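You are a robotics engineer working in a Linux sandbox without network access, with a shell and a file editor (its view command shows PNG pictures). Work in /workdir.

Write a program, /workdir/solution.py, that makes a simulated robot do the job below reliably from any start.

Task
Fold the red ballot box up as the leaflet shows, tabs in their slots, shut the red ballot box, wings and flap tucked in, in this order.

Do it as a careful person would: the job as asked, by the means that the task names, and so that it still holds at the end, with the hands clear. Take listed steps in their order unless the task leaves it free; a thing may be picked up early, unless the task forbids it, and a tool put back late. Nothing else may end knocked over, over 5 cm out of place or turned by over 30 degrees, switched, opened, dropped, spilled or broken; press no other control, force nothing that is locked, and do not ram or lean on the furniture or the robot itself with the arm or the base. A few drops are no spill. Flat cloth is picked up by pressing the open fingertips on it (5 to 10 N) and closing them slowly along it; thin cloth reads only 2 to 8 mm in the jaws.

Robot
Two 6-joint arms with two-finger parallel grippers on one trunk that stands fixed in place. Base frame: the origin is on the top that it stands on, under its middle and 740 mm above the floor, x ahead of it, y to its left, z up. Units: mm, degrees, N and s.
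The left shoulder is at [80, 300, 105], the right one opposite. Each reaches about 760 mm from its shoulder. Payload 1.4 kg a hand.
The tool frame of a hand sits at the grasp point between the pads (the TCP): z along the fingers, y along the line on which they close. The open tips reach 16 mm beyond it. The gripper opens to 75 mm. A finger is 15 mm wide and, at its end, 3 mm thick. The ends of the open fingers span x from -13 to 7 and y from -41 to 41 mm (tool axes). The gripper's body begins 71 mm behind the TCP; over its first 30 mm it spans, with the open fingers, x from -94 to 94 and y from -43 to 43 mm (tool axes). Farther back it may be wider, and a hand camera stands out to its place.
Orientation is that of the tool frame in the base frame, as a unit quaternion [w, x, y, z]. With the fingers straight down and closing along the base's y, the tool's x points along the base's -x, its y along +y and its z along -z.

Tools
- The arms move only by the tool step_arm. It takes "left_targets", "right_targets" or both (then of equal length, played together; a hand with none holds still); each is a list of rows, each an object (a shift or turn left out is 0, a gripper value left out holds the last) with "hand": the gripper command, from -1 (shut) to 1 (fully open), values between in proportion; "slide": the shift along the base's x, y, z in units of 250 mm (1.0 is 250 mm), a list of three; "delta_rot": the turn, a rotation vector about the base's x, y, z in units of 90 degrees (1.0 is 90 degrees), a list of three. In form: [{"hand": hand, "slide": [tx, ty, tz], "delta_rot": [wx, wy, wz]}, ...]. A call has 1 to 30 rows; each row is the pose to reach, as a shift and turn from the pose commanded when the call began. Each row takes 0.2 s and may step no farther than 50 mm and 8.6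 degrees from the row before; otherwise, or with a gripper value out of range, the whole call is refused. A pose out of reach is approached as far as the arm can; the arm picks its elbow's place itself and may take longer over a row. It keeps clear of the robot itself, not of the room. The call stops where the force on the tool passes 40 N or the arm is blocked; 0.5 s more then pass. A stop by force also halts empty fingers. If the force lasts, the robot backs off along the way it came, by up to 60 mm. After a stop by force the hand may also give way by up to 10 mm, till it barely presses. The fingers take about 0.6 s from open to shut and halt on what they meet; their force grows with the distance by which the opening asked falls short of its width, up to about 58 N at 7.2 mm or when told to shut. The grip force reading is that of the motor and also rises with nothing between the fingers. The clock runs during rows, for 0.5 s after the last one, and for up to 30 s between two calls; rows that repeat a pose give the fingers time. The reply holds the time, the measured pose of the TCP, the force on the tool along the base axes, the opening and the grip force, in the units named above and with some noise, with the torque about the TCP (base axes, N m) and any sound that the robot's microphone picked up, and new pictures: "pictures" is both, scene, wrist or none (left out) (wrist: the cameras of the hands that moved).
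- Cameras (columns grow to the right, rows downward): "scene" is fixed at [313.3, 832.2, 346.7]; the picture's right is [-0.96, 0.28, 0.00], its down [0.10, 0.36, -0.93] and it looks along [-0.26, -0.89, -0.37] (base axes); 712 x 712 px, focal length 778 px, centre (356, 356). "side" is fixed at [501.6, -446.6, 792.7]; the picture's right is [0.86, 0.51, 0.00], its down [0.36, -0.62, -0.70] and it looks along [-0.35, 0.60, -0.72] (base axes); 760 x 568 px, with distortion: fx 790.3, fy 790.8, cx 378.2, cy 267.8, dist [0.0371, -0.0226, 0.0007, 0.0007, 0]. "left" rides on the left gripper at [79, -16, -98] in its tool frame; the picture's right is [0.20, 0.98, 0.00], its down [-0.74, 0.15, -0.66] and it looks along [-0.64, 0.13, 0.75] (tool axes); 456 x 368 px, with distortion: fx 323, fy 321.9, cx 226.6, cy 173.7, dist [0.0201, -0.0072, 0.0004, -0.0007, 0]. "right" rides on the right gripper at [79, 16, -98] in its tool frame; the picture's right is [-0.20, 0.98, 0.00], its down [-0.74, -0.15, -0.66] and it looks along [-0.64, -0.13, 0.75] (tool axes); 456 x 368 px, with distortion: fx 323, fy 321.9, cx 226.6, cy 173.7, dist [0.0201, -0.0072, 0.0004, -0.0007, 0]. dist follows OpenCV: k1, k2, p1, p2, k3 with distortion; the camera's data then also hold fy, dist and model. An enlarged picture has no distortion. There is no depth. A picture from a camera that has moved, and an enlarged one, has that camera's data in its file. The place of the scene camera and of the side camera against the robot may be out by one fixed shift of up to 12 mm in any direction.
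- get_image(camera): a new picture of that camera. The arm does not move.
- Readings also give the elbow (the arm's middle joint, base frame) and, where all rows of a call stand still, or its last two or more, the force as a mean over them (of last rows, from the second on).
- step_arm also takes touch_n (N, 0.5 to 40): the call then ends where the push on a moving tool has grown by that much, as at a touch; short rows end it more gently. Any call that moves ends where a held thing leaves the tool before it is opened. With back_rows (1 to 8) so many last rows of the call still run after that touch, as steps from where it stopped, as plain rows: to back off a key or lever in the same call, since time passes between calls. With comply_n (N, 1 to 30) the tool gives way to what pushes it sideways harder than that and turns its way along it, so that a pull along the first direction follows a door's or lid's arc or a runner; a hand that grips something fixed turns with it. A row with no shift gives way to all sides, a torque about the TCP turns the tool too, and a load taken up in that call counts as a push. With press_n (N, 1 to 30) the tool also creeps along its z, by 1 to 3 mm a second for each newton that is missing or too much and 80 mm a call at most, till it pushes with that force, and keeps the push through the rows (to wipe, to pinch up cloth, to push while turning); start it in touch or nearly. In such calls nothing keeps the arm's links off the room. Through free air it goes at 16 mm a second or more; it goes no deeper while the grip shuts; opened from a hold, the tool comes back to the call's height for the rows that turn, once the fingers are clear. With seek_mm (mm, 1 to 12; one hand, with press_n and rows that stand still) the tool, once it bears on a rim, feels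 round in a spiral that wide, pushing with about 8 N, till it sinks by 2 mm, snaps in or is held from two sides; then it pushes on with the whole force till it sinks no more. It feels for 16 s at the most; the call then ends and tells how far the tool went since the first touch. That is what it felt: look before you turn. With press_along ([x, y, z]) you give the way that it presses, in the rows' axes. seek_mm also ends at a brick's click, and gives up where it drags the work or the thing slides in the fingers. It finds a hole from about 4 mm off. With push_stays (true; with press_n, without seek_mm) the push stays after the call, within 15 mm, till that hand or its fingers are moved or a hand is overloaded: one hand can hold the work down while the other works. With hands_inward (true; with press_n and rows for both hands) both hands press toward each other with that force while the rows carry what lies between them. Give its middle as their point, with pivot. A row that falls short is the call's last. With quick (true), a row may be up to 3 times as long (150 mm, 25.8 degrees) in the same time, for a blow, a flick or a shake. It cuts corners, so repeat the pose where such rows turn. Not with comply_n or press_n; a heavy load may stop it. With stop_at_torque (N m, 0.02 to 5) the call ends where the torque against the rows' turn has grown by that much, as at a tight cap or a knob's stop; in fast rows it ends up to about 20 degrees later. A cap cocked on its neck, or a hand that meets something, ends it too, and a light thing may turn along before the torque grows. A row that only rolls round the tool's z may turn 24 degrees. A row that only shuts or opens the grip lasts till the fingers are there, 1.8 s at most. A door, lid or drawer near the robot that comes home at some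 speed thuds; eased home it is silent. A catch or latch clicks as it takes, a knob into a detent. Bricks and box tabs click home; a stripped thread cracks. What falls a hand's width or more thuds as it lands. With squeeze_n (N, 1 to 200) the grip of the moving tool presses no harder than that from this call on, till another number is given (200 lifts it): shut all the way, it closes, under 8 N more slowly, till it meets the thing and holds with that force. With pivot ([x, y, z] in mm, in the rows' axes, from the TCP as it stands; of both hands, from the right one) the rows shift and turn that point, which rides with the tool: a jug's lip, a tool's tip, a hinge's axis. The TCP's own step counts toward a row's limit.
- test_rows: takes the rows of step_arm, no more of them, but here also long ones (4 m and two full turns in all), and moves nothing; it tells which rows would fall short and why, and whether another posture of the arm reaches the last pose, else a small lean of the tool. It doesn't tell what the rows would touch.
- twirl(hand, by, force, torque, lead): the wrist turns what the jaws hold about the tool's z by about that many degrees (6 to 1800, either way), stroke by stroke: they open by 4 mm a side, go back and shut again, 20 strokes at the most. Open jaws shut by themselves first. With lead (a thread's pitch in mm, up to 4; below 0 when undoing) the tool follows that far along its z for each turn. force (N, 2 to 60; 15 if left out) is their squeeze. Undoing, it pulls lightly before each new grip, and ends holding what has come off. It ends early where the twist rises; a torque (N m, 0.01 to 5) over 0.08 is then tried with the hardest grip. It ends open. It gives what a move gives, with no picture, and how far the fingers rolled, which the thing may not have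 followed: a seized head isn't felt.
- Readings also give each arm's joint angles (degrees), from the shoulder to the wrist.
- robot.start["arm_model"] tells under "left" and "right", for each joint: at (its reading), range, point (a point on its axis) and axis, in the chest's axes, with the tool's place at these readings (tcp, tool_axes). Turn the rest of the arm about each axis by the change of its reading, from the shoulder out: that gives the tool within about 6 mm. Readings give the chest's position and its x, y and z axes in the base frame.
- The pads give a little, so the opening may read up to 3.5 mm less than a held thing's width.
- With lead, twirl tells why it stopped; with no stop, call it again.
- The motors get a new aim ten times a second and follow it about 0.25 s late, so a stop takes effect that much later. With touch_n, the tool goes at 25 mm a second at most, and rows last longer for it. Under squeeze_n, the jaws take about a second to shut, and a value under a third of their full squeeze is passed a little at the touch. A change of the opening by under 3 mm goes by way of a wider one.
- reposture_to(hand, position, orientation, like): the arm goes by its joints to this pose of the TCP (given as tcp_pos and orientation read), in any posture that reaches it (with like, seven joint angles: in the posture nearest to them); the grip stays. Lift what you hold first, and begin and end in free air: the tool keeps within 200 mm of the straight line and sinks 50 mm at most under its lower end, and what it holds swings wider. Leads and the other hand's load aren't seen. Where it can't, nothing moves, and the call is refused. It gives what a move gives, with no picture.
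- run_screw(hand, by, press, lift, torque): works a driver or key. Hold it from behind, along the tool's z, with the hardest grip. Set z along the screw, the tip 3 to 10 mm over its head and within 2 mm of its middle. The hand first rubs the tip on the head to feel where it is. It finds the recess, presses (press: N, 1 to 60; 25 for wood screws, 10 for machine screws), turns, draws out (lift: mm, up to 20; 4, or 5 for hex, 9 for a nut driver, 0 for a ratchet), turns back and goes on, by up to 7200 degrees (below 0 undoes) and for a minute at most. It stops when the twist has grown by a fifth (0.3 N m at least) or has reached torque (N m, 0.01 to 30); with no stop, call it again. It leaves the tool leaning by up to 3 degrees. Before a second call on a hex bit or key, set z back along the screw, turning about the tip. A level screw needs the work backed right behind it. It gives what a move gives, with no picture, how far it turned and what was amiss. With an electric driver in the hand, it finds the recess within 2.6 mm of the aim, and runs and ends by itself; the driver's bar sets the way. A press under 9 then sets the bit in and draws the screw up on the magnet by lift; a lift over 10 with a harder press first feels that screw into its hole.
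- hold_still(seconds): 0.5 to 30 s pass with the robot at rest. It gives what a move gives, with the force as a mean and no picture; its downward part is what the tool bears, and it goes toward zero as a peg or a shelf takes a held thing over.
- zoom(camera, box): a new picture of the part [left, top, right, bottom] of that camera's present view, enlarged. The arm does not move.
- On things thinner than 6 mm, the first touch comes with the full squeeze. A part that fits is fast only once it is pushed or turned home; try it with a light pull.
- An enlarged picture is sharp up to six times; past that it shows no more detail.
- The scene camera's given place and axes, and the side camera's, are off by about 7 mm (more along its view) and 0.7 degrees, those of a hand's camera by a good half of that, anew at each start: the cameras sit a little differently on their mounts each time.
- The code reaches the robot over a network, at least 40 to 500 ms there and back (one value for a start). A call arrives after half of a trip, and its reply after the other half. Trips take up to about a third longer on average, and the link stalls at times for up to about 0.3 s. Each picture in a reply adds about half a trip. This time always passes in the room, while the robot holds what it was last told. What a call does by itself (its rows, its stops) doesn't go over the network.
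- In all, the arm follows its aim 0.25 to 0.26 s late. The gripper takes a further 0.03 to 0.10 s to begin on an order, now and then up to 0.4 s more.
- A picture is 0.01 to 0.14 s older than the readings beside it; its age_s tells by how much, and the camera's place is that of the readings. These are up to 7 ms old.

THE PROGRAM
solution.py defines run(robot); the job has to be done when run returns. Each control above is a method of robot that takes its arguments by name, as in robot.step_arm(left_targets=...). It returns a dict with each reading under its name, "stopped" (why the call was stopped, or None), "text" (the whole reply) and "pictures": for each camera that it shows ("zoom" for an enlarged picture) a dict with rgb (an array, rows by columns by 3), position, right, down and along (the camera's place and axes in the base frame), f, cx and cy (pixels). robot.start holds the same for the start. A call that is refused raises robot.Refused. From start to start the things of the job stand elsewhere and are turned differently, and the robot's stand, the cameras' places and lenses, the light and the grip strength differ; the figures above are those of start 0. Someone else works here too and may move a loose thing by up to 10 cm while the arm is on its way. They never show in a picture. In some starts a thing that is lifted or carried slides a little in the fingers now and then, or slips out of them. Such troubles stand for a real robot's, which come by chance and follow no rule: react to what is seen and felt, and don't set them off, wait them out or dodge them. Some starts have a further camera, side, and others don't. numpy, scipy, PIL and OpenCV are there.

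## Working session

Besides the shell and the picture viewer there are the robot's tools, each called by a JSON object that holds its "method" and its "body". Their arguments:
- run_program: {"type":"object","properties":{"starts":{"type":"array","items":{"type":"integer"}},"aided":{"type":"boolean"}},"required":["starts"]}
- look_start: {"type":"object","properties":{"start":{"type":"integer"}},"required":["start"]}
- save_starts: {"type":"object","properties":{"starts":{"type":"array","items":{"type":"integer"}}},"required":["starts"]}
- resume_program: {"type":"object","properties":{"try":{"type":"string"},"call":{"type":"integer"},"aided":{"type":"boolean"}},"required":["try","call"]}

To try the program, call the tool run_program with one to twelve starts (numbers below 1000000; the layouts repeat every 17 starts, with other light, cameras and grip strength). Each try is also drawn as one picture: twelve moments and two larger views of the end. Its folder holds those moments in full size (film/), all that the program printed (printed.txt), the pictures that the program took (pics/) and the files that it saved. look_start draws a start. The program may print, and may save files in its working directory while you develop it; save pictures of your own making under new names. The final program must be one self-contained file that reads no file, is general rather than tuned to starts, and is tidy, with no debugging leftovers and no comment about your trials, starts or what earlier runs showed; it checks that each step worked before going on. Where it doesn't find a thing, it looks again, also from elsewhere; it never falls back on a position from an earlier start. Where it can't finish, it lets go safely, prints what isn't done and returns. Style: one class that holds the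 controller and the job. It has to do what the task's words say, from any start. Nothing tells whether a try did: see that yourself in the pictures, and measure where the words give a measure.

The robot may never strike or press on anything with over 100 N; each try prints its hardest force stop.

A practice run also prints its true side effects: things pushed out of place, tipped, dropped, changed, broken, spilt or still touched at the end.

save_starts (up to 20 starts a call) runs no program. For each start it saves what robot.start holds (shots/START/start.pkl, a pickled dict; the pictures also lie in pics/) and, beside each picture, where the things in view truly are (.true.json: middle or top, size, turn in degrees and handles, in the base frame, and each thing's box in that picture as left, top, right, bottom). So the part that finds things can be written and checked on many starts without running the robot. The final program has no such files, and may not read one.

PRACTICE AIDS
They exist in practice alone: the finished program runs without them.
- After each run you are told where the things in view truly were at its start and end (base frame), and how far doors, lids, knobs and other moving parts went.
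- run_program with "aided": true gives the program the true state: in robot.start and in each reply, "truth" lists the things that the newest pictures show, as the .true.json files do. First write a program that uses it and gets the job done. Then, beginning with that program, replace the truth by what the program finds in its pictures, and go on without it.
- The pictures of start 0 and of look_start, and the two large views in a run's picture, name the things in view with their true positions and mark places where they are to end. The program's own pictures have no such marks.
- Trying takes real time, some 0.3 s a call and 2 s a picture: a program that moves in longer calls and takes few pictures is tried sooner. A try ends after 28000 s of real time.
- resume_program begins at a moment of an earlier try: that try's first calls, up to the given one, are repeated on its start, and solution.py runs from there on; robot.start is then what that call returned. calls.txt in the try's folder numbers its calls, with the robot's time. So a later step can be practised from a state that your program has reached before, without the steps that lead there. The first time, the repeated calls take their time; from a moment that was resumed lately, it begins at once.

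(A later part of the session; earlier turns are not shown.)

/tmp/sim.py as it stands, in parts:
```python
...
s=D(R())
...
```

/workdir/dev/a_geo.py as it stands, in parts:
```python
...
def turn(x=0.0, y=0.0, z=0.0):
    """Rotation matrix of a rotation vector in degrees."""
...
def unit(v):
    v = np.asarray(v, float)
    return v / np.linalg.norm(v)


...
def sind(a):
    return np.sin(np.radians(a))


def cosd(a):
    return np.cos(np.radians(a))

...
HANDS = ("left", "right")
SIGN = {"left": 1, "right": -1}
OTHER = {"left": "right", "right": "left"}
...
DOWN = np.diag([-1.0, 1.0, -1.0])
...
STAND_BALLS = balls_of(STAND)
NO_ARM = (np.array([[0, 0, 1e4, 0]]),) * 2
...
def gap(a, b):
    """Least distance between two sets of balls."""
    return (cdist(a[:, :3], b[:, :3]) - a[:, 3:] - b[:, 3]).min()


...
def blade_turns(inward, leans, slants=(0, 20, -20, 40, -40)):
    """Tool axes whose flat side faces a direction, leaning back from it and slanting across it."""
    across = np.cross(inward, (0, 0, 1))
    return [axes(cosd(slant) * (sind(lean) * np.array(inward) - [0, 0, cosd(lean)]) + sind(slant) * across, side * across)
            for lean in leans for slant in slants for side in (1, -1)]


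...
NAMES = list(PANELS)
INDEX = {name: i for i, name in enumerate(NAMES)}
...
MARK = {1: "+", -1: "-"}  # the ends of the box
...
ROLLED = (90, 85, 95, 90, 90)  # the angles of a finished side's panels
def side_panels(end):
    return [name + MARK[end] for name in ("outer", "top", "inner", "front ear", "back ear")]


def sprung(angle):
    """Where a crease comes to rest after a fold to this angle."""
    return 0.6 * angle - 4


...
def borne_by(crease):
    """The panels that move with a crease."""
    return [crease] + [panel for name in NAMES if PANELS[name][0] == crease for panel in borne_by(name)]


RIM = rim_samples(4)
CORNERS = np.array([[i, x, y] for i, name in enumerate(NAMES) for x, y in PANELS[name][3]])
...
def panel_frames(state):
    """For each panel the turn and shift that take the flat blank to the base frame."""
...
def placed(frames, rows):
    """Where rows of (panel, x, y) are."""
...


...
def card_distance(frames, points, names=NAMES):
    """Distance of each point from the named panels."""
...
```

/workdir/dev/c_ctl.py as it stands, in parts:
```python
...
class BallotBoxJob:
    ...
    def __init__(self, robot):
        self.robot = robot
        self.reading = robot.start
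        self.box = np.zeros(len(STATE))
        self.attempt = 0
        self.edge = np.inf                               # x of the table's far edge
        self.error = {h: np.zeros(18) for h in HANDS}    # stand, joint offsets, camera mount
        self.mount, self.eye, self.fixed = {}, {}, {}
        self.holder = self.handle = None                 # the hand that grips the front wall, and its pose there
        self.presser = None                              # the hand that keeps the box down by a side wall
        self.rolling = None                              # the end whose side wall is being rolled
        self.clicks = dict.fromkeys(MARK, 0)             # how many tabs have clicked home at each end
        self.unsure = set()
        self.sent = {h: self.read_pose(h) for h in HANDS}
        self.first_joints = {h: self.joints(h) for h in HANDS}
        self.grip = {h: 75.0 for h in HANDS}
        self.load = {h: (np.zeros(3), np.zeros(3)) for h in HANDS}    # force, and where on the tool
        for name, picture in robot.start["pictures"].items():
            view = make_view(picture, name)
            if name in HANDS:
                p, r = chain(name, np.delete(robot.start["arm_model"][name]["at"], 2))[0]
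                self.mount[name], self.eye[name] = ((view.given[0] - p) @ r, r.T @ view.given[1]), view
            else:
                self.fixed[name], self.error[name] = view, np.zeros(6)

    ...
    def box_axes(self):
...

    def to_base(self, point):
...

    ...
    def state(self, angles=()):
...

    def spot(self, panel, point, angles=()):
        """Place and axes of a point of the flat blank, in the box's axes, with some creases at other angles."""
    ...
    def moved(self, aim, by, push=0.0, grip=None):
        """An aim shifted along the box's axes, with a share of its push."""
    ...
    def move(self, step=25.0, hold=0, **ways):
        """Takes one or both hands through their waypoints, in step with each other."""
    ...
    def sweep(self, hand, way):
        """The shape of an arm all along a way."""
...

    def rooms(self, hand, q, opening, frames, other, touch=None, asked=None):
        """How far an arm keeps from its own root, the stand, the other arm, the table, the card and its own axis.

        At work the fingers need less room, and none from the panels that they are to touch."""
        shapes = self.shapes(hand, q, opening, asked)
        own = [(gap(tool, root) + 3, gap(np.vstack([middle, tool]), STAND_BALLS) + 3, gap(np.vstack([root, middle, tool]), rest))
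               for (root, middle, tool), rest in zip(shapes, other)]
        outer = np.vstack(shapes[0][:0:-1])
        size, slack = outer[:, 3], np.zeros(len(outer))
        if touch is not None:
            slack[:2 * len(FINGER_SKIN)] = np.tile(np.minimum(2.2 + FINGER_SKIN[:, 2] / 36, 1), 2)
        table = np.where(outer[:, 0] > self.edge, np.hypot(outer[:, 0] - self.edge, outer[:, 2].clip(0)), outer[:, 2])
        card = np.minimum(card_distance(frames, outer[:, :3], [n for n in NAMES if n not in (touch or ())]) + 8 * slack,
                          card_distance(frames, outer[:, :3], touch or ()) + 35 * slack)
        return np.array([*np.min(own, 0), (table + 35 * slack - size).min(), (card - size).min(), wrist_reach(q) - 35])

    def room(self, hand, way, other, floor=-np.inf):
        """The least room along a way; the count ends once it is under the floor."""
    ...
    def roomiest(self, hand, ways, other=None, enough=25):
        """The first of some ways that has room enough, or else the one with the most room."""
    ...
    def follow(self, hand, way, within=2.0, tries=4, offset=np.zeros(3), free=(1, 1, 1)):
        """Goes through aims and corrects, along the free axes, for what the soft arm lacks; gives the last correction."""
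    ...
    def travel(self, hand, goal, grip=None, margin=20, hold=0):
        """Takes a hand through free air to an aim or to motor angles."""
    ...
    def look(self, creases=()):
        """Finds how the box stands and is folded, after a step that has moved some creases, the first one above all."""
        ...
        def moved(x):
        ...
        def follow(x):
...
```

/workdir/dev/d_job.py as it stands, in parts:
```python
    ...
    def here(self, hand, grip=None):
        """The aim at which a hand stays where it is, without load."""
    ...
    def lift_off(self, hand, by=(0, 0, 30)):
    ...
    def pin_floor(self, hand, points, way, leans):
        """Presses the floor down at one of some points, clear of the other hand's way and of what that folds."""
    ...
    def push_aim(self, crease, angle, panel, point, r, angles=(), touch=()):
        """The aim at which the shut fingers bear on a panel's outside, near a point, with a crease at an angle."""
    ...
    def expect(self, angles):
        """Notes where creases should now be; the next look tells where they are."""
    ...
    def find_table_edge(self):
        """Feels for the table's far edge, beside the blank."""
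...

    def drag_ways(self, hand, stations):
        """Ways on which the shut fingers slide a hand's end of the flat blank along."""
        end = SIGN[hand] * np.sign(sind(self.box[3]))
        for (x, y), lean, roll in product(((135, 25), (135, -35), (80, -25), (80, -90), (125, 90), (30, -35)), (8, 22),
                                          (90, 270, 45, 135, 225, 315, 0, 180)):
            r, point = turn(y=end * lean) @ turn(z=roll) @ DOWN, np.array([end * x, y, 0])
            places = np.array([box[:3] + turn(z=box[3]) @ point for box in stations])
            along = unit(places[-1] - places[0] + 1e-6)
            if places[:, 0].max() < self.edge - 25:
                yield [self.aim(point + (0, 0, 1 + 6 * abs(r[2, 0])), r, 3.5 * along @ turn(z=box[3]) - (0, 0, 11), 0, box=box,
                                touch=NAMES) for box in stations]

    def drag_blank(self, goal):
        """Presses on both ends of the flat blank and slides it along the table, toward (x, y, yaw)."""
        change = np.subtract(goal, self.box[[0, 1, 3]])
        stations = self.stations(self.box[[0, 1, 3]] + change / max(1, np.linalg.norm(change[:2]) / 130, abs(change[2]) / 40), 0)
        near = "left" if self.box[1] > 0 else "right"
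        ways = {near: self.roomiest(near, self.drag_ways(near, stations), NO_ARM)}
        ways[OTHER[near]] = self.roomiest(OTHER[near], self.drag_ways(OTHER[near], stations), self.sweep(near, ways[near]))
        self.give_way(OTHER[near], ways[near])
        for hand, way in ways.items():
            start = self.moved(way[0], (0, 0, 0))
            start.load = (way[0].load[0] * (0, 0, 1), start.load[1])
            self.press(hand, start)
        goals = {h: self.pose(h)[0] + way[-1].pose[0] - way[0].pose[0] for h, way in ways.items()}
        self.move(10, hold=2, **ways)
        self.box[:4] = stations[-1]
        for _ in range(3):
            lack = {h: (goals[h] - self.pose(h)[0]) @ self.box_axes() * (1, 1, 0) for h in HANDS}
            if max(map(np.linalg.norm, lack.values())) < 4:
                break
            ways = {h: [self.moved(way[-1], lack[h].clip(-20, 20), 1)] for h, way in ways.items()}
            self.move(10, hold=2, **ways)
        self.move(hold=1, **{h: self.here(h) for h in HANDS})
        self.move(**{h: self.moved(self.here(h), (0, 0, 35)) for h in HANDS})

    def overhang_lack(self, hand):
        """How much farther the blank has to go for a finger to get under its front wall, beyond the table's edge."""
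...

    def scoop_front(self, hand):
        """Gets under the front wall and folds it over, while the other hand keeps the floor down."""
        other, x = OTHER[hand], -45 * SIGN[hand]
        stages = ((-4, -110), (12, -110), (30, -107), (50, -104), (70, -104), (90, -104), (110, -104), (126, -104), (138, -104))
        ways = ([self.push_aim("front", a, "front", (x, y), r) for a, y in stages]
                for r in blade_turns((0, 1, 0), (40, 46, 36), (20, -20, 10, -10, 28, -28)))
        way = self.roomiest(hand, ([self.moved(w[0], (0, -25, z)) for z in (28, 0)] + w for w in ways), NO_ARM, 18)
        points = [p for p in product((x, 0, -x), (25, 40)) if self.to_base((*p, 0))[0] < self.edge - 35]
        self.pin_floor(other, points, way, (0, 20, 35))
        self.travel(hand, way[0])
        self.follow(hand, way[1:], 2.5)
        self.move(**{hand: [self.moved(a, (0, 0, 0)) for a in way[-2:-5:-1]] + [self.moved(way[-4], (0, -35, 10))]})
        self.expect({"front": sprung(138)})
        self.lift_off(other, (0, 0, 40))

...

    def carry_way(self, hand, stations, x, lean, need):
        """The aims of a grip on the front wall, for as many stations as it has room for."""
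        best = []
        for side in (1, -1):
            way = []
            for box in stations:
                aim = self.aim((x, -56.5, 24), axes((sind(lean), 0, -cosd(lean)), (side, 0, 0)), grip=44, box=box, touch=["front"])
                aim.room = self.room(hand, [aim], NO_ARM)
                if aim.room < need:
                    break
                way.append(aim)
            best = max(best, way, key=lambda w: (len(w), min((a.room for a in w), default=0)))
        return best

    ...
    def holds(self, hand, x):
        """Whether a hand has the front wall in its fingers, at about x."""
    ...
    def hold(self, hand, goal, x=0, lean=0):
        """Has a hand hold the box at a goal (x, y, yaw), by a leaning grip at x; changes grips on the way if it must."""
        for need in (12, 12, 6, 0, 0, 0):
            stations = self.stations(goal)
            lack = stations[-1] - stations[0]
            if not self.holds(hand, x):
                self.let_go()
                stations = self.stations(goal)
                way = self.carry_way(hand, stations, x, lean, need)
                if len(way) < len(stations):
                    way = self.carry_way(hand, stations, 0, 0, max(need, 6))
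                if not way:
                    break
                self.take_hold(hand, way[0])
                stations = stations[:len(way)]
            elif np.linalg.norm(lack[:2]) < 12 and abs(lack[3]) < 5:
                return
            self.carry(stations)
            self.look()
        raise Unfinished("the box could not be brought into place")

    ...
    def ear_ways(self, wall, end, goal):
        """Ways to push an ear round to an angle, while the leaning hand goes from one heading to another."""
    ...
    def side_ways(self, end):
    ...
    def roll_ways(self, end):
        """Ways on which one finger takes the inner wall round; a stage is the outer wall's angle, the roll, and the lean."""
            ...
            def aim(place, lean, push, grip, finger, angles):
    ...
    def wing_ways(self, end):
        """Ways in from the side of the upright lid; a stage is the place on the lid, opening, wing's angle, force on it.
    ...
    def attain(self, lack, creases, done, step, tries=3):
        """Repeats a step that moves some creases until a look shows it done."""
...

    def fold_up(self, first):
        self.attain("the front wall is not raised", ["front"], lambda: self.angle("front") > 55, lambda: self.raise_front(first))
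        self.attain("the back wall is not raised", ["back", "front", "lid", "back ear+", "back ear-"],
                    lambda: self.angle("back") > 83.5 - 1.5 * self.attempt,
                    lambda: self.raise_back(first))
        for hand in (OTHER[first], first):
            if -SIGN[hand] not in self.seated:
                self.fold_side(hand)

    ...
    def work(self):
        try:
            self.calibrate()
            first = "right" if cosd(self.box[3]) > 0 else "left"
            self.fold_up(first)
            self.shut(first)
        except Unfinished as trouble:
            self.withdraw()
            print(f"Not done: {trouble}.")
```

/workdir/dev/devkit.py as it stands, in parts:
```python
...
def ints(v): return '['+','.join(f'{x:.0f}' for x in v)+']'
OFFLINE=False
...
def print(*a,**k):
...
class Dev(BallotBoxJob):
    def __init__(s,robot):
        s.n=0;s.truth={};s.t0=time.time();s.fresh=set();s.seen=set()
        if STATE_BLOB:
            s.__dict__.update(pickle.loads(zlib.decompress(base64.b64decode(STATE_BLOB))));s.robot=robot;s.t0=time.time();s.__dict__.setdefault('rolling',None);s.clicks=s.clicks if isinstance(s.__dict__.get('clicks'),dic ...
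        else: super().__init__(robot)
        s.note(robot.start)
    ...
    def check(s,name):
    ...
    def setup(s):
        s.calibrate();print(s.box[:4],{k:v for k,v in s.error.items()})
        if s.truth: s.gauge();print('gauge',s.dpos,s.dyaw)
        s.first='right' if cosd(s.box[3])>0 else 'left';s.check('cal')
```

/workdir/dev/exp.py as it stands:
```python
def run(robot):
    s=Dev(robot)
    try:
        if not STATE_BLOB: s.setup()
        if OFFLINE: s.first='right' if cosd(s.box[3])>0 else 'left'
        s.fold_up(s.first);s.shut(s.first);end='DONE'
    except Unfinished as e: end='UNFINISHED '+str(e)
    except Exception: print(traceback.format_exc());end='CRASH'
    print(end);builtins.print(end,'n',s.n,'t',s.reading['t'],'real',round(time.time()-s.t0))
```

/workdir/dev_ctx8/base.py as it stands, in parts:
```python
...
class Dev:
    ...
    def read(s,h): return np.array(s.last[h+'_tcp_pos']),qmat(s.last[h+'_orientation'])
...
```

View /workdir/pics/m.png

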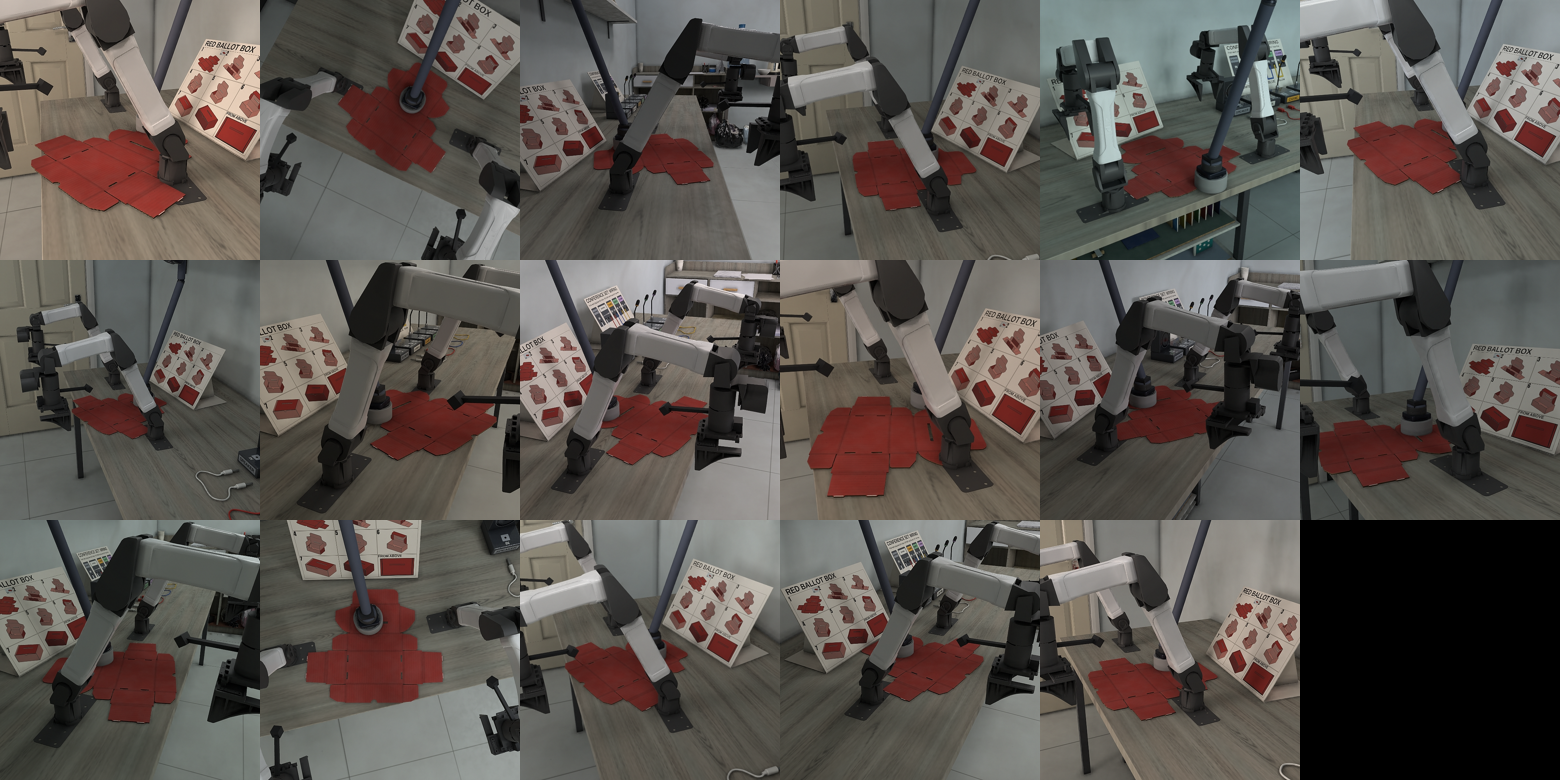

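```bash
cd /workdir && cat /tmp/sim.py; cat dev/off.py
```

```text
import sys;sys.argv=['x']
src=open('/workdir/dev/off.py').read().replace("G['run'](R())","");exec(src);G2=dict(G);G2.pop('R',0);globals().update({k:v for k,v in G2.items() if k not in('R','D')})
s=D(R())
def rep(hand,way,o):
    Q=np.array([motor_angles(hand,a.pose,s.error[hand]) for a in way]);J=np.minimum(Q-LOW,HIGH-Q).min(0)
    Rr=np.array([s.rooms(hand,q,a.grip or 0,panel_frames(a.state),o,a.touch,s.command(hand,a)) for a,q in zip(way,Q)]).min(0)
    return f"room {s.room(hand,way,o):.0f} J{ints(J)} R{ints(Rr.clip(None,99))} {ints([s.room(hand,[a],o) for a in way])}"
def near(hand,a):
    q=motor_angles(hand,a.pose,s.error[hand]);t=np.vstack(s.shapes(hand,q,a.grip or 0)[0][1:]);fr=panel_frames(a.state)
    d={n:(card_distance(fr,t[:,:3],[n])-t[:,3]) for n in NAMES if n not in a.touch};n=min(d,key=lambda n:d[n].min());return f'{short(n)}{d[n].min():.0f}'
"offline run of the built solution.py on an ideal robot (needs a checkpoint blob); args: layout [edge]"
import sys,numpy as np
G={};exec(open('/workdir/solution.py').read(),G)
from scipy.spatial.transform import Rotation
D=G['Dev'];G['OFFLINE']=True
L=[(216,196,118),(133,-30,78),(182,-31,110),(138,46,86),(127,11,-83),(218,98,114),(186,63,111),(189,48,68),(216,-7,73),(214,124,72),(173,-49,54),(186,17,80),(155,-46,103),(164,-16,77),(164,55,109),(158,-35,79),(167,83,89)]
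def call(s,control,**a):
    s.n+=1;r=dict(s.reading);r.update(text='',stopped=None)
    if s.rolling and s.grip[G['HANDS'][s.rolling>0]]==7: s.clicks[s.rolling]=2
    if control=='step_arm': r['t']+=.5+.2*len(list(a.values())[0])
    for h in G['HANDS']:
        p,R=s.sent[h]
        if getattr(s,'want',{}).get(h) is not None:
            pose,load=s.want[h];q=G['motor_angles'](h,pose,s.error[h])+G['FLEX']*G['torques'](h,G['motor_angles'](h,pose,s.error[h]),*load);p,R=G['chain'](h,q)[0]
        r[h+'_tcp_pos']=p-16*R[:,2];r[h+'_orientation']=np.roll(Rotation.from_matrix(R).as_quat(),1);r[h+'_gripper_width']=max(s.grip[h],2.5)
    s.reading=r;return r
D.call=call;D.force=lambda s,h:np.array([0,0,9.]);D.close=D.snap=D.show=D.picture=D.cheat=D.check=lambda *a,**k:None
old,oldt,oldi=D.move,D.travel,D.__init__
def move(s,*a,**k):
    s.want=getattr(s,'want',{})
    for h in G['HANDS']:
        if h in k: w=k[h][-1] if isinstance(k[h],list) else k[h];s.want[h]=(w.pose,w.load)
    old(s,*a,**k)
def travel(s,h,*a,**k):
    s.want=getattr(s,'want',{});s.want[h]=None;oldt(s,h,*a,**k)
def init(s,r):
    oldi(s,r)
    if len(sys.argv)>1: s.box[[0,1,3]]=L[int(sys.argv[1])];s.error={k:0*v for k,v in s.error.items()}
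D.move=move;D.travel=travel;D.__init__=init
def edge(s): s.edge=float(sys.argv[2]) if len(sys.argv)>2 else 300
D.find_table_edge=edge
class R: start={}
G['run'](R())
```

```bash
cd /workdir && ./mk 014_start11 cal && cat > /tmp/e8.py <<'E'
exec(open('/tmp/sim.py').read())
s.error={k:0*v for k,v in s.error.items()}
def lift_ways(s):
    for x,lean,slant in product((45,75,-45),(20,28),(0,15,-15)):
        for r in blade_turns((0,1,0),(lean,),(slant,)):
            way=[s.aim(s.spot('front',(x,-121,0),{'front':a})[0],r,(0,7,0),0,angles={'front':a},touch=['front']) for a in (0,45)]
            way+=[s.push_aim('front',a,'front',(x,-104),r) for a in (50,90,138)]
            yield (x,lean,slant,int(np.sign(r[0,0]))),way
n0=np.array([cosd(7),sind(7),0])
for yaw in (-40,-30,-15,0,10):
  for lat in (-90,-60,-30,0,30,160,190):
    s.box[:]=0;s.box[3]=yaw
    reach=(placed(panel_frames(s.box),CORNERS)@n0).max()
    s.box[:3]=n0*(420-reach)+lat*np.array([-n0[1],n0[0],0])
    st=min(gap(np.c_[placed(panel_frames(s.state({'front':a})),RIM[np.isin(RIM[:,0],[INDEX[n] for n in borne_by('front')])]),np.zeros(np.isin(RIM[:,0],[INDEX[n] for n in borne_by('front')]).sum())],STAND_BALLS) for a in (20,45,70,90,115,138))
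    if st<3: continue
    R=sorted([(s.room('right',w,NO_ARM,5),k) for k,w in lift_ways(s)],key=lambda x:-x[0])
    print(yaw,lat,ints(s.box[:2]),f'stand{st:.0f}',[(round(r),k) for r,k in R[:4]])
E
python3 /tmp/e8.py
```

```text
/workdir/runs/014_start11/ck_cal.pkl call 50
-30 -90 [195,-67] stand4 [(18, (45, 28, -15, -1)), (18, (45, 20, -15, -1)), (12, (75, 20, 15, -1)), (9, (75, 28, 15, -1))]
-15 -90 [199,-66] stand21 [(32, (45, 20, 15, -1)), (24, (45, 28, 15, -1)), (23, (45, 20, 0, -1)), (19, (45, 28, 0, -1))]
0 -90 [197,-67] stand25 [(31, (45, 20, 15, -1)), (25, (45, 28, 0, -1)), (24, (45, 20, 0, -1)), (21, (45, 28, 15, -1))]
0 -60 [193,-37] stand24 [(35, (-45, 20, -15, -1)), (33, (-45, 20, 0, -1)), (32, (45, 20, 15, -1)), (31, (45, 28, 15, -1))]
0 160 [166,182] stand25 [(35, (45, 20, 15, 1)), (35, (45, 28, 15, 1)), (35, (-45, 20, -15, -1)), (34, (-45, 28, -15, -1))]
10 -90 [199,-66] stand15 [(32, (45, 28, 15, -1)), (31, (45, 20, 15, -1)), (25, (45, 28, 0, -1)), (24, (45, 20, 0, -1))]
10 -60 [195,-36] stand37 [(35, (-45, 20, -15, -1)), (32, (45, 28, 15, -1)), (31, (45, 20, 15, -1)), (25, (45, 28, 0, -1))]
10 -30 [192,-7] stand24 [(35, (-45, 20, 0, -1)), (35, (-45, 20, 15, -1)), (35, (-45, 20, -15, -1)), (35, (-45, 28, -15, -1))]
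10 160 [168,182] stand22 [(35, (-45, 20, -15, -1)), (35, (-45, 28, -15, -1)), (34, (45, 28, 15, -1)), (33, (45, 20, 15, -1))]
10 190 [165,212] stand9 [(35, (45, 28, 15, -1)), (34, (-45, 28, -15, -1)), (34, (45, 20, 15, -1)), (32, (-45, 20, -15, -1))]
```

```bash
cd /workdir && python3 - <<'E'
p='/workdir/dev/d_job.py';s=open(p).read()
old=s[s.index('    def drag_ways(self, hand, stations):'):s.index('    def drag_blank(self, goal):')]
new='''    def drag_ways(self, hand, stations):
        """Ways on which the shut fingers slide the blank along, by the part that lies toward their arm."""
        yaw = np.mean(stations, 0)[3]
        end, side = SIGN[hand] * np.sign([sind(yaw), cosd(yaw)])
        if abs(sind(yaw)) > 0.6:
            points, tilt = np.array([(135, 25), (135, -35), (80, -25), (80, -90), (125, 90), (30, -35)]) * (end, 1), (0, end)
        else:
            points, tilt = [(x, y) for y in ((175, 90) if side > 0 else (-85, -30)) for x in (0, 60, -60)], (-side, 0)
        for point, lean, roll in product(points, (8, 22), (90, 270, 45, 135, 225, 315, 0, 180)):
            r, point = turn(*lean * np.array(tilt)) @ turn(z=roll) @ DOWN, np.array([*point, 0])
            places = np.array([box[:3] + turn(z=box[3]) @ point for box in stations])
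            along = unit(places[-1] - places[0] + 1e-6)
            if places[:, 0].max() < self.edge - 25:
                yield [self.aim(point + (0, 0, 1 + 6 * abs(r[2, 0])), r, 3.5 * along @ turn(z=box[3]) - (0, 0, 11), 0, box=box,
                                touch=NAMES) for box in stations]

'''
s=s.replace(old,new)
s=s.replace('''        change = np.subtract(goal, self.box[[0, 1, 3]])
        stations = self.stations(self.box[[0, 1, 3]] + change / max(1, np.linalg.norm(change[:2]) / 130, abs(change[2]) / 40), 0)
''','''        change = self.change_to(goal)
        share = 1 / max(1, np.linalg.norm(change[:2]) / 130, abs(change[3]) / 40)
        stations = self.stations((self.box[:4] + share * change)[[0, 1, 3]], 0)
''')
old=s[s.index('    def scoop_front(self, hand):'):s.index('    def carry_way(self')]
new='''    def pry_ways(self, x):
        """Ways on which the fingertips bear against the front wall's cut edge, from the table up."""
        for r in blade_turns((0, 1, 0), np.roll((20, 14, 27), -self.attempt), (0, 12, -12)):
            way = []
            for angle, up in ((0, -2.5), (4, 0.5), (11, 2), (20, 3), (32, 3), (46, 3)):
                place, frame = self.spot("front", (x, -119.3, 0), {"front": angle})
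                way.append(self.aim(place, r, frame @ (0, 6.5, up), 0, (0, 2 * np.sign(r[1, 1]), 0), {"front": angle},
                                    touch=["front"]))
            yield way

    def pry_front(self, hand):
        """Takes the front wall's edge off the table by friction, while the other hand keeps the floor down."""
        way = self.roomiest(hand, (w for x in (-45, 45) for w in self.pry_ways(x * SIGN[hand])), NO_ARM, 18)
        self.pin_floor(OTHER[hand], product((-45 * SIGN[hand], 0), (25, 40)), way, (0, 20, 35))
        self.travel(hand, self.moved(way[0], (0, -6, 20)))
        offset = self.follow(hand, self.moved(way[0], (0, -6, 4)), 1.5, 3)
        self.move(6, hold=1, **{hand: self.moved(way[0], offset + (0, -4, -2))})
        self.move(6, hold=2, **{hand: self.moved(way[0], offset, 1)})
        self.follow(hand, way[1:], 4, 0, offset, (0, 0, 1))
        self.move(12, **{hand: [self.here(hand), self.moved(way[-1], (0, -45, 0))]})
        self.expect({"front": sprung(46)})
        self.lift_off(OTHER[hand], (0, 0, 40))

    def scoop_front(self, hand):
        """Gets under the front wall and folds it over, while the other hand keeps the floor down."""
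        other, x, first = OTHER[hand], -45 * SIGN[hand], self.angle("front")
        stages = [(max(-4, first - 12), -110)] + [(a, min(-104, a / 6 - 112)) for a in (12, 30, 50, 70, 90, 110, 126, 138)
                                                  if a > first]
        ways = ([self.push_aim("front", a, "front", (x, y), r) for a, y in stages]
                for r in blade_turns((0, 1, 0), (40, 46, 36) if first < 10 else (36, 28, 20), (20, -20, 10, -10, 28, -28)))
        way = self.roomiest(hand, ([self.moved(w[0], (0, -25, z)) for z in (28, 0)] + w for w in ways), NO_ARM, 18)
        points = [p for p in product((x, 0, -x), (25, 40)) if self.to_base((*p, 0))[0] < self.edge - 35]
        self.pin_floor(other, points, way, (0, 20, 35))
        self.travel(hand, way[0])
        self.follow(hand, way[1:], 2.5)
        self.move(**{hand: [self.moved(a, (0, 0, 0)) for a in way[-2:-5:-1]] + [self.moved(way[-4], (0, -35, 10))]})
        self.expect({"front": sprung(138)})
        self.lift_off(other, (0, 0, 40))

    def raise_front(self, hand):
        """Makes room for a finger under the front wall, at the table's edge if that is ahead, and folds the wall over."""
        if self.edge == np.inf and sind(self.box[3]) > 0.4 and not self.attempt:
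            self.find_table_edge()
            self.look()
        if self.edge < np.inf:
            yaw = 90 + np.interp(self.edge, (320, 360), (30, 38)) * SIGN[hand]
            self.attain("the blank does not lie at the table's edge", (),
                        lambda: abs(self.overhang_lack(hand)) < 10 and abs(self.box[3] - yaw) < 8 and abs(self.box[1]) < 55,
                        lambda: self.drag_blank((self.edge - 90, np.clip(self.box[1], -25, 25), yaw)), 5)
        elif self.angle("front") < 15:
            goal = (197, 70 * SIGN[hand], 90 + 100 * SIGN[hand])
            self.attain("the blank could not be turned", (), lambda: self.stands_at(goal), lambda: self.drag_blank(goal), 7)
            self.attain("the front wall's edge could not be lifted", ["front"], lambda: self.angle("front") > 15,
                        lambda: self.pry_front(hand), 4)
        self.scoop_front(hand)

    # ------------------------------------------------------------ the front wall as a handle

    def change_to(self, goal):
        """The shift and turn (x, y, z, yaw) from the box's place to a goal (x, y, yaw)."""
        return np.array([*(goal[:2] - self.box[:2]), 0, (goal[2] - self.box[3] + 180) % 360 - 180])

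    def stations(self, goal, bulge=0.3):
        """Places (x, y, z, yaw) of the box on its way to a goal; it keeps off the mast and the leaflet."""
        change, stations = self.change_to(goal), [self.box[:4].copy()]
        for t in np.linspace(0, 1, 2 + int(abs(change[3]) / 15))[1:]:
            box = self.box[:4] + t * change + (bulge * abs(change[3]) * sind(180 * t), 0, 0, 0)
            box[:2] += self.leaflet[:2] * min(0, self.off_leaflet(placed(panel_frames(np.r_[box, self.box[4:]]), CORNERS)).min())
            stations.append(box)
        return stations

    def stands_at(self, goal):
        lack = self.stations(goal)[-1] - self.box[:4]
        return np.linalg.norm(lack[:2]) < 12 and abs(lack[3]) < 5

'''
s=s.replace(old,new)
s=s.replace('''            stations = self.stations(goal)
            lack = stations[-1] - stations[0]
            if not self.holds(hand, x):''','''            stations = self.stations(goal)
            if not self.holds(hand, x):''')
s=s.replace("elif np.linalg.norm(lack[:2]) < 12 and abs(lack[3]) < 5:","elif self.stands_at(goal):")
s=s.replace('''            first = "right" if cosd(self.box[3]) > 0 else "left"
''','''            first = self.survey_place()
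''')
s=s.replace('''    def fold_up(self, first):''','''    def survey_place(self):
        """Keeps off the space beyond a flap that points ahead, where the leaflet leans; gives the hand that begins."""
        away, right = self.box_axes()[:, 1], cosd(self.box[3]) > 0
        if away[0] > 0.4:
            self.leaflet = np.array([*away[:2], -0.5, away @ self.to_base((0, 294, 0))])
            right ^= abs(away[1]) > 0.3
        return "right" if right else "left"

    def fold_up(self, first):''')
open(p,'w').write(s)
p='/workdir/dev/c_ctl.py';s=open(p).read()
s=s.replace('''        self.error = {h: np.zeros(18) for h in HANDS}    # stand''','''        self.leaflet = np.array([0, 0, 0, np.inf])       # a plane that nothing may pass
        self.error = {h: np.zeros(18) for h in HANDS}    # stand''')
s=s.replace('''    def rooms(self, hand, q,''','''    def off_leaflet(self, points):
        return self.leaflet[3] - points @ self.leaflet[:3]

    def rooms(self, hand, q,''')
s=s.replace('''        card = np.minimum(card_distance(frames''','''        table = np.minimum(table + 35 * slack, self.off_leaflet(outer[:, :3]))
        card = np.minimum(card_distance(frames''')
s=s.replace("(table + 35 * slack - size).min()","(table - size).min()")
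open(p,'w').write(s)
p='/workdir/dev/devkit.py';s=open(p).read()
s=s.replace("s.first='right' if cosd(s.box[3])>0 else 'left';s.check('cal')","s.first=s.survey_place();s.check('cal')")
s=s.replace("s.__dict__.setdefault('rolling',None);","s.__dict__.setdefault('rolling',None);s.__dict__.setdefault('leaflet',np.array([0,0,0,np.inf]));")
open(p,'w').write(s)
for p in ('/workdir/dev/exp.py','/workdir/dev/exp_full.py'):
    s=open(p).read();s=s.replace("if OFFLINE: s.first='right' if cosd(s.box[3])>0 else 'left'","if OFFLINE: s.first=s.survey_place()");open(p,'w').write(s)
p='/workdir/dev/off.py';s=open(p).read()
s=s.replace("(167,83,89)]","(167,83,89),(130,0,-60),(130,20,-112),(140,-40,-72)]");open(p,'w').write(s)
E
./mk 014_start11 cal; (python3 dev/off.py 4 | tail -50 >/tmp/o1) & (python3 dev/off.py 17 | tail -50 >/tmp/o2); wait; cut -c1-150 /tmp/o1 /tmp/o2
```

```text
/workdir/runs/014_start11/ck_cal.pkl call 50
STEP the front wall is not raised ['front'] t 112.7 real 0
STEP the blank could not be turned () t 112.7 real 0
STEP the blank could not be turned () t 136.79999999999998 real 2
STEP the front wall's edge could not be lifted ['front'] t 169.1 real 3
 plan right [104,12,63,9540,19,14,183] z [-17,46,-87] x [-98,-8,15] q [25,1,128,40,61,34] 0.3s
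STEP the back wall is not raised ['back', 'front', 'lid', 'back ear+', 'back ear-'] t 258.40000000000003 real 9
Trouble: the left hand has no room to work.
STEP the back wall is not raised ['back', 'front', 'lid', 'back ear+', 'back ear-'] t 289.8 real 10
 plan left [127,88,47,12,1,21,238] z [34,-63,-70] x [-94,-23,-25] q [55,20,127,11,76,50] 0.3s
STEP a side wall is not raised ['outer-', 'front ear-', 'back ear-'] t 368.6000000000002 real 13
STEP the front ear is not folded in ['front ear-', 'back ear-'] t 368.6000000000002 real 13
 plan left [83,71,88,42,42,11,144] z [64,0,-77] x [-77,-0,-64] q [41,-8,137,32,53,-57] 0.1s
STEP the back ear is not folded in ['back ear-', 'front ear-'] t 445.0 real 20
Trouble: the left hand has no room to work.
STEP the back ear is not folded in ['back ear-', 'front ear-'] t 468.4 real 22
 plan left [78,97,107,46,15,2,187] z [59,49,-64] x [-49,-41,-77] q [40,-9,146,-8,72,-17] 0.5s
STEP the tabs are not in their slots ['outer-', 'top-', 'inner-'] t 533.9999999999999 real 25
STEP a side wall is not raised ['outer+', 'front ear+', 'back ear+'] t 579.5999999999998 real 28
STEP the front ear is not folded in ['front ear+', 'back ear+'] t 579.5999999999998 real 28
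 plan right [46,61,83,68,26,11,143] z [-64,0,-77] x [-77,0,64] q [25,-1,145,29,49,102] 0.1s
STEP the back ear is not folded in ['back ear+', 'front ear+'] t 641.3999999999996 real 31
 plan right [33,96,143,39,9,10,188] z [-49,41,-77] x [-87,-19,45] q [30,-4,148,-2,69,107] 0.5s
STEP the tabs are not in their slots ['outer+', 'top+', 'inner+'] t 697.1999999999996 real 34
STEP a wing is not folded in ['wing+'] t 742.7999999999995 real 36
 plan right [48,160,167,67,13,9,245] z [-69,-1,-72] x [-72,1,69] q [21,3,120,51,46,98] 0.1s
STEP a wing is not folded in ['wing-'] t 772.4999999999993 real 38
Trouble: the left hand has no room to work.
STEP a wing is not folded in ['wing-'] t 831.2999999999994 real 42
Trouble: the left hand has no room to work.
STEP a wing is not folded in ['wing-'] t 878.5999999999995 real 46
Trouble: the left hand has no room to work.
UNFINISHED a wing is not folded in
UNFINISHED a wing is not folded in n 394 t 925.8999999999995 real 49
STEP the front wall is not raised ['front'] t 112.7 real 0
STEP the blank could not be turned () t 112.7 real 0
STEP the blank could not be turned () t 139.20000000000002 real 1
STEP the blank could not be turned () t 173.90000000000006 real 3
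STEP the front wall's edge could not be lifted ['front'] t 202.60000000000008 real 4
 plan right [16,168,13,31,43,40,296] z [0,0,-100] x [-100,-0,0] q [77,23,114,57,83,-112] 0.0s
 plan left [88,14,45,9539,9,9,162] z [17,34,-93] x [98,-6,16] q [34,-0,127,43,68,44] 0.3s
STEP the back wall is not raised ['back', 'front', 'lid', 'back ear+', 'back ear-'] t 283.7000000000002 real 8
STEP a side wall is not raised ['outer+', 'front ear+', 'back ear+'] t 354.2000000000004 real 11
STEP the front ear is not folded in ['front ear+', 'back ear+'] t 354.2000000000004 real 11
 plan right [46,61,83,68,26,11,143] z [-64,0,-77] x [-77,0,64] q [25,-1,145,29,49,102] 0.1s
STEP the back ear is not folded in ['back ear+', 'front ear+'] t 436.4000000000003 real 21
 plan right [33,100,149,39,27,10,199] z [-49,41,-77] x [-87,-19,45] q [30,-4,148,-2,69,107] 0.1s
STEP the tabs are not in their slots ['outer+', 'top+', 'inner+'] t 490.4000000000003 real 25
STEP a side wall is not raised ['outer-', 'front ear-', 'back ear-'] t 536.0000000000002 real 27
STEP the front ear is not folded in ['front ear-', 'back ear-'] t 536.0000000000002 real 27
 plan left [83,71,88,42,42,11,144] z [64,0,-77] x [-77,-0,-64] q [41,-8,137,32,53,-57] 0.1s
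STEP the back ear is not folded in ['back ear-', 'front ear-'] t 587.4000000000001 real 28
Trouble: the left hand has no room to work.
STEP the back ear is not folded in ['back ear-', 'front ear-'] t 610.8000000000001 real 31
Trouble: the left hand has no room to work.
STEP the back ear is not folded in ['back ear-', 'front ear-'] t 653.6 real 34
 plan left [113,96,100,62,13,-3,242] z [38,32,-87] x [-1,-94,-35] q [39,1,126,21,78,22] 0.7s
Trouble: the left hand has no room to work.
STEP a side wall is not raised ['outer-', 'front ear-', 'back ear-'] t 720.0 real 38
Trouble: the left hand has no room to work.
STEP a side wall is not raised ['outer-', 'front ear-', 'back ear-'] t 762.8 real 42
Trouble: the left hand has no room to work.
UNFINISHED a side wall is not raised
UNFINISHED a side wall is not raised n 343 t 805.5999999999999 real 46
```

```bash
cd /workdir && cat > /tmp/e9.py <<'E'
exec(open('/tmp/sim.py').read())
from multiprocessing import Pool
s.error={k:0*v for k,v in s.error.items()};s.attempt=0
s.leaflet=np.array([.974,.225,-.5,427])
def best(hand,ways,o,enough=16):
    m=-30
    for w in ways:
        m=max(m,s.room(hand,w,o,m))
        if m>=enough: break
    return m
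def one(a):
    hand,x,y,yaw=a;end=-SIGN[hand];e=MARK[end];sg=SIGN[hand]
    s.box[:]=0;s.box[[0,1,3]]=x,y,yaw;s.expect({'front':90,'back':85,'lid':-8,'back ear+':-35,'back ear-':-35})
    w=s.carry_way(OTHER[hand],[s.box[:4]],45*sg,-33*sg,-50)
    hr=w[0].room;w[0].grip=2;o=s.sweep(OTHER[hand],w);R=[hr]
    if hr<6: return a,R
    R.append(best(hand,s.ear_ways('front',end,162),o,9));s.expect({'front ear'+e:88})
    R.append(best(hand,s.ear_ways('back',end,45),o));s.expect({'back ear'+e:17})
    R.append(best(hand,s.ear_ways('back',end,162),o,9));s.expect({'back ear'+e:86})
    R.append(best(hand,s.side_ways(end),o));s.expect({'outer'+e:42})
    R.append(best(hand,s.roll_ways(end),o));s.expect(zip(side_panels(end),ROLLED));s.expect({'back':91,'lid':-10})
    R.append(best(hand,s.wing_ways(end),o,14))
    return a,R
with Pool(2) as p:
    for a,R in p.imap(one,[('left',x,y,yaw) for x in (238,222,206) for y in (-5,-35) for yaw in (-105,-97,-89)]+[('right',238,5,-75),('right',225,5,-75),('right',225,25,-83)]): print(a,ints(R),flush=True)
E
time python3 /tmp/e9.py
```

```text
('left', 238, -5, -105) [28,11,0,4,15,17,-30]
('left', 238, -5, -97) [28,10,2,5,16,12,-30]
('left', 238, -5, -89) [28,13,7,7,4,-11,-12]
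('left', 238, -35, -105) [28,10,2,4,23,19,-30]
('left', 238, -35, -97) [28,10,2,4,17,15,-25]
('left', 238, -35, -89) [28,13,8,7,5,-7,-30]
('left', 222, -5, -105) [28,10,2,3,11,19,-30]
('left', 222, -5, -97) [28,10,7,3,21,4,-21]
('left', 222, -5, -89) [28,9,9,3,7,-19,-18]
('left', 222, -35, -105) [18,10,3,8,23,19,-30]
('left', 222, -35, -97) [28,9,7,7,22,5,-9]
('left', 222, -35, -89) [28,13,8,6,8,-19,-30]
('left', 206, -5, -105) [28,10,3,10,14,19,-30]
('left', 206, -5, -97) [28,10,7,7,7,-7,-6]
('left', 206, -5, -89) [28,15,9,3,1,-30,-25]
('left', 206, -35, -105) [13,10,7,6,22,16,-27]
('left', 206, -35, -97) [18,9,9,7,15,-4,-13]
('left', 206, -35, -89) [28,13,17,4,1,-21,-30]
('right', 238, 5, -75) [28,11,16,10,22,19,15]
('right', 225, 5, -75) [28,11,16,10,22,19,15]
('right', 225, 25, -83) [28,9,17,7,17,6,3]
real	0m27.660s
user	0m52.951s
sys	0m0.072s
```

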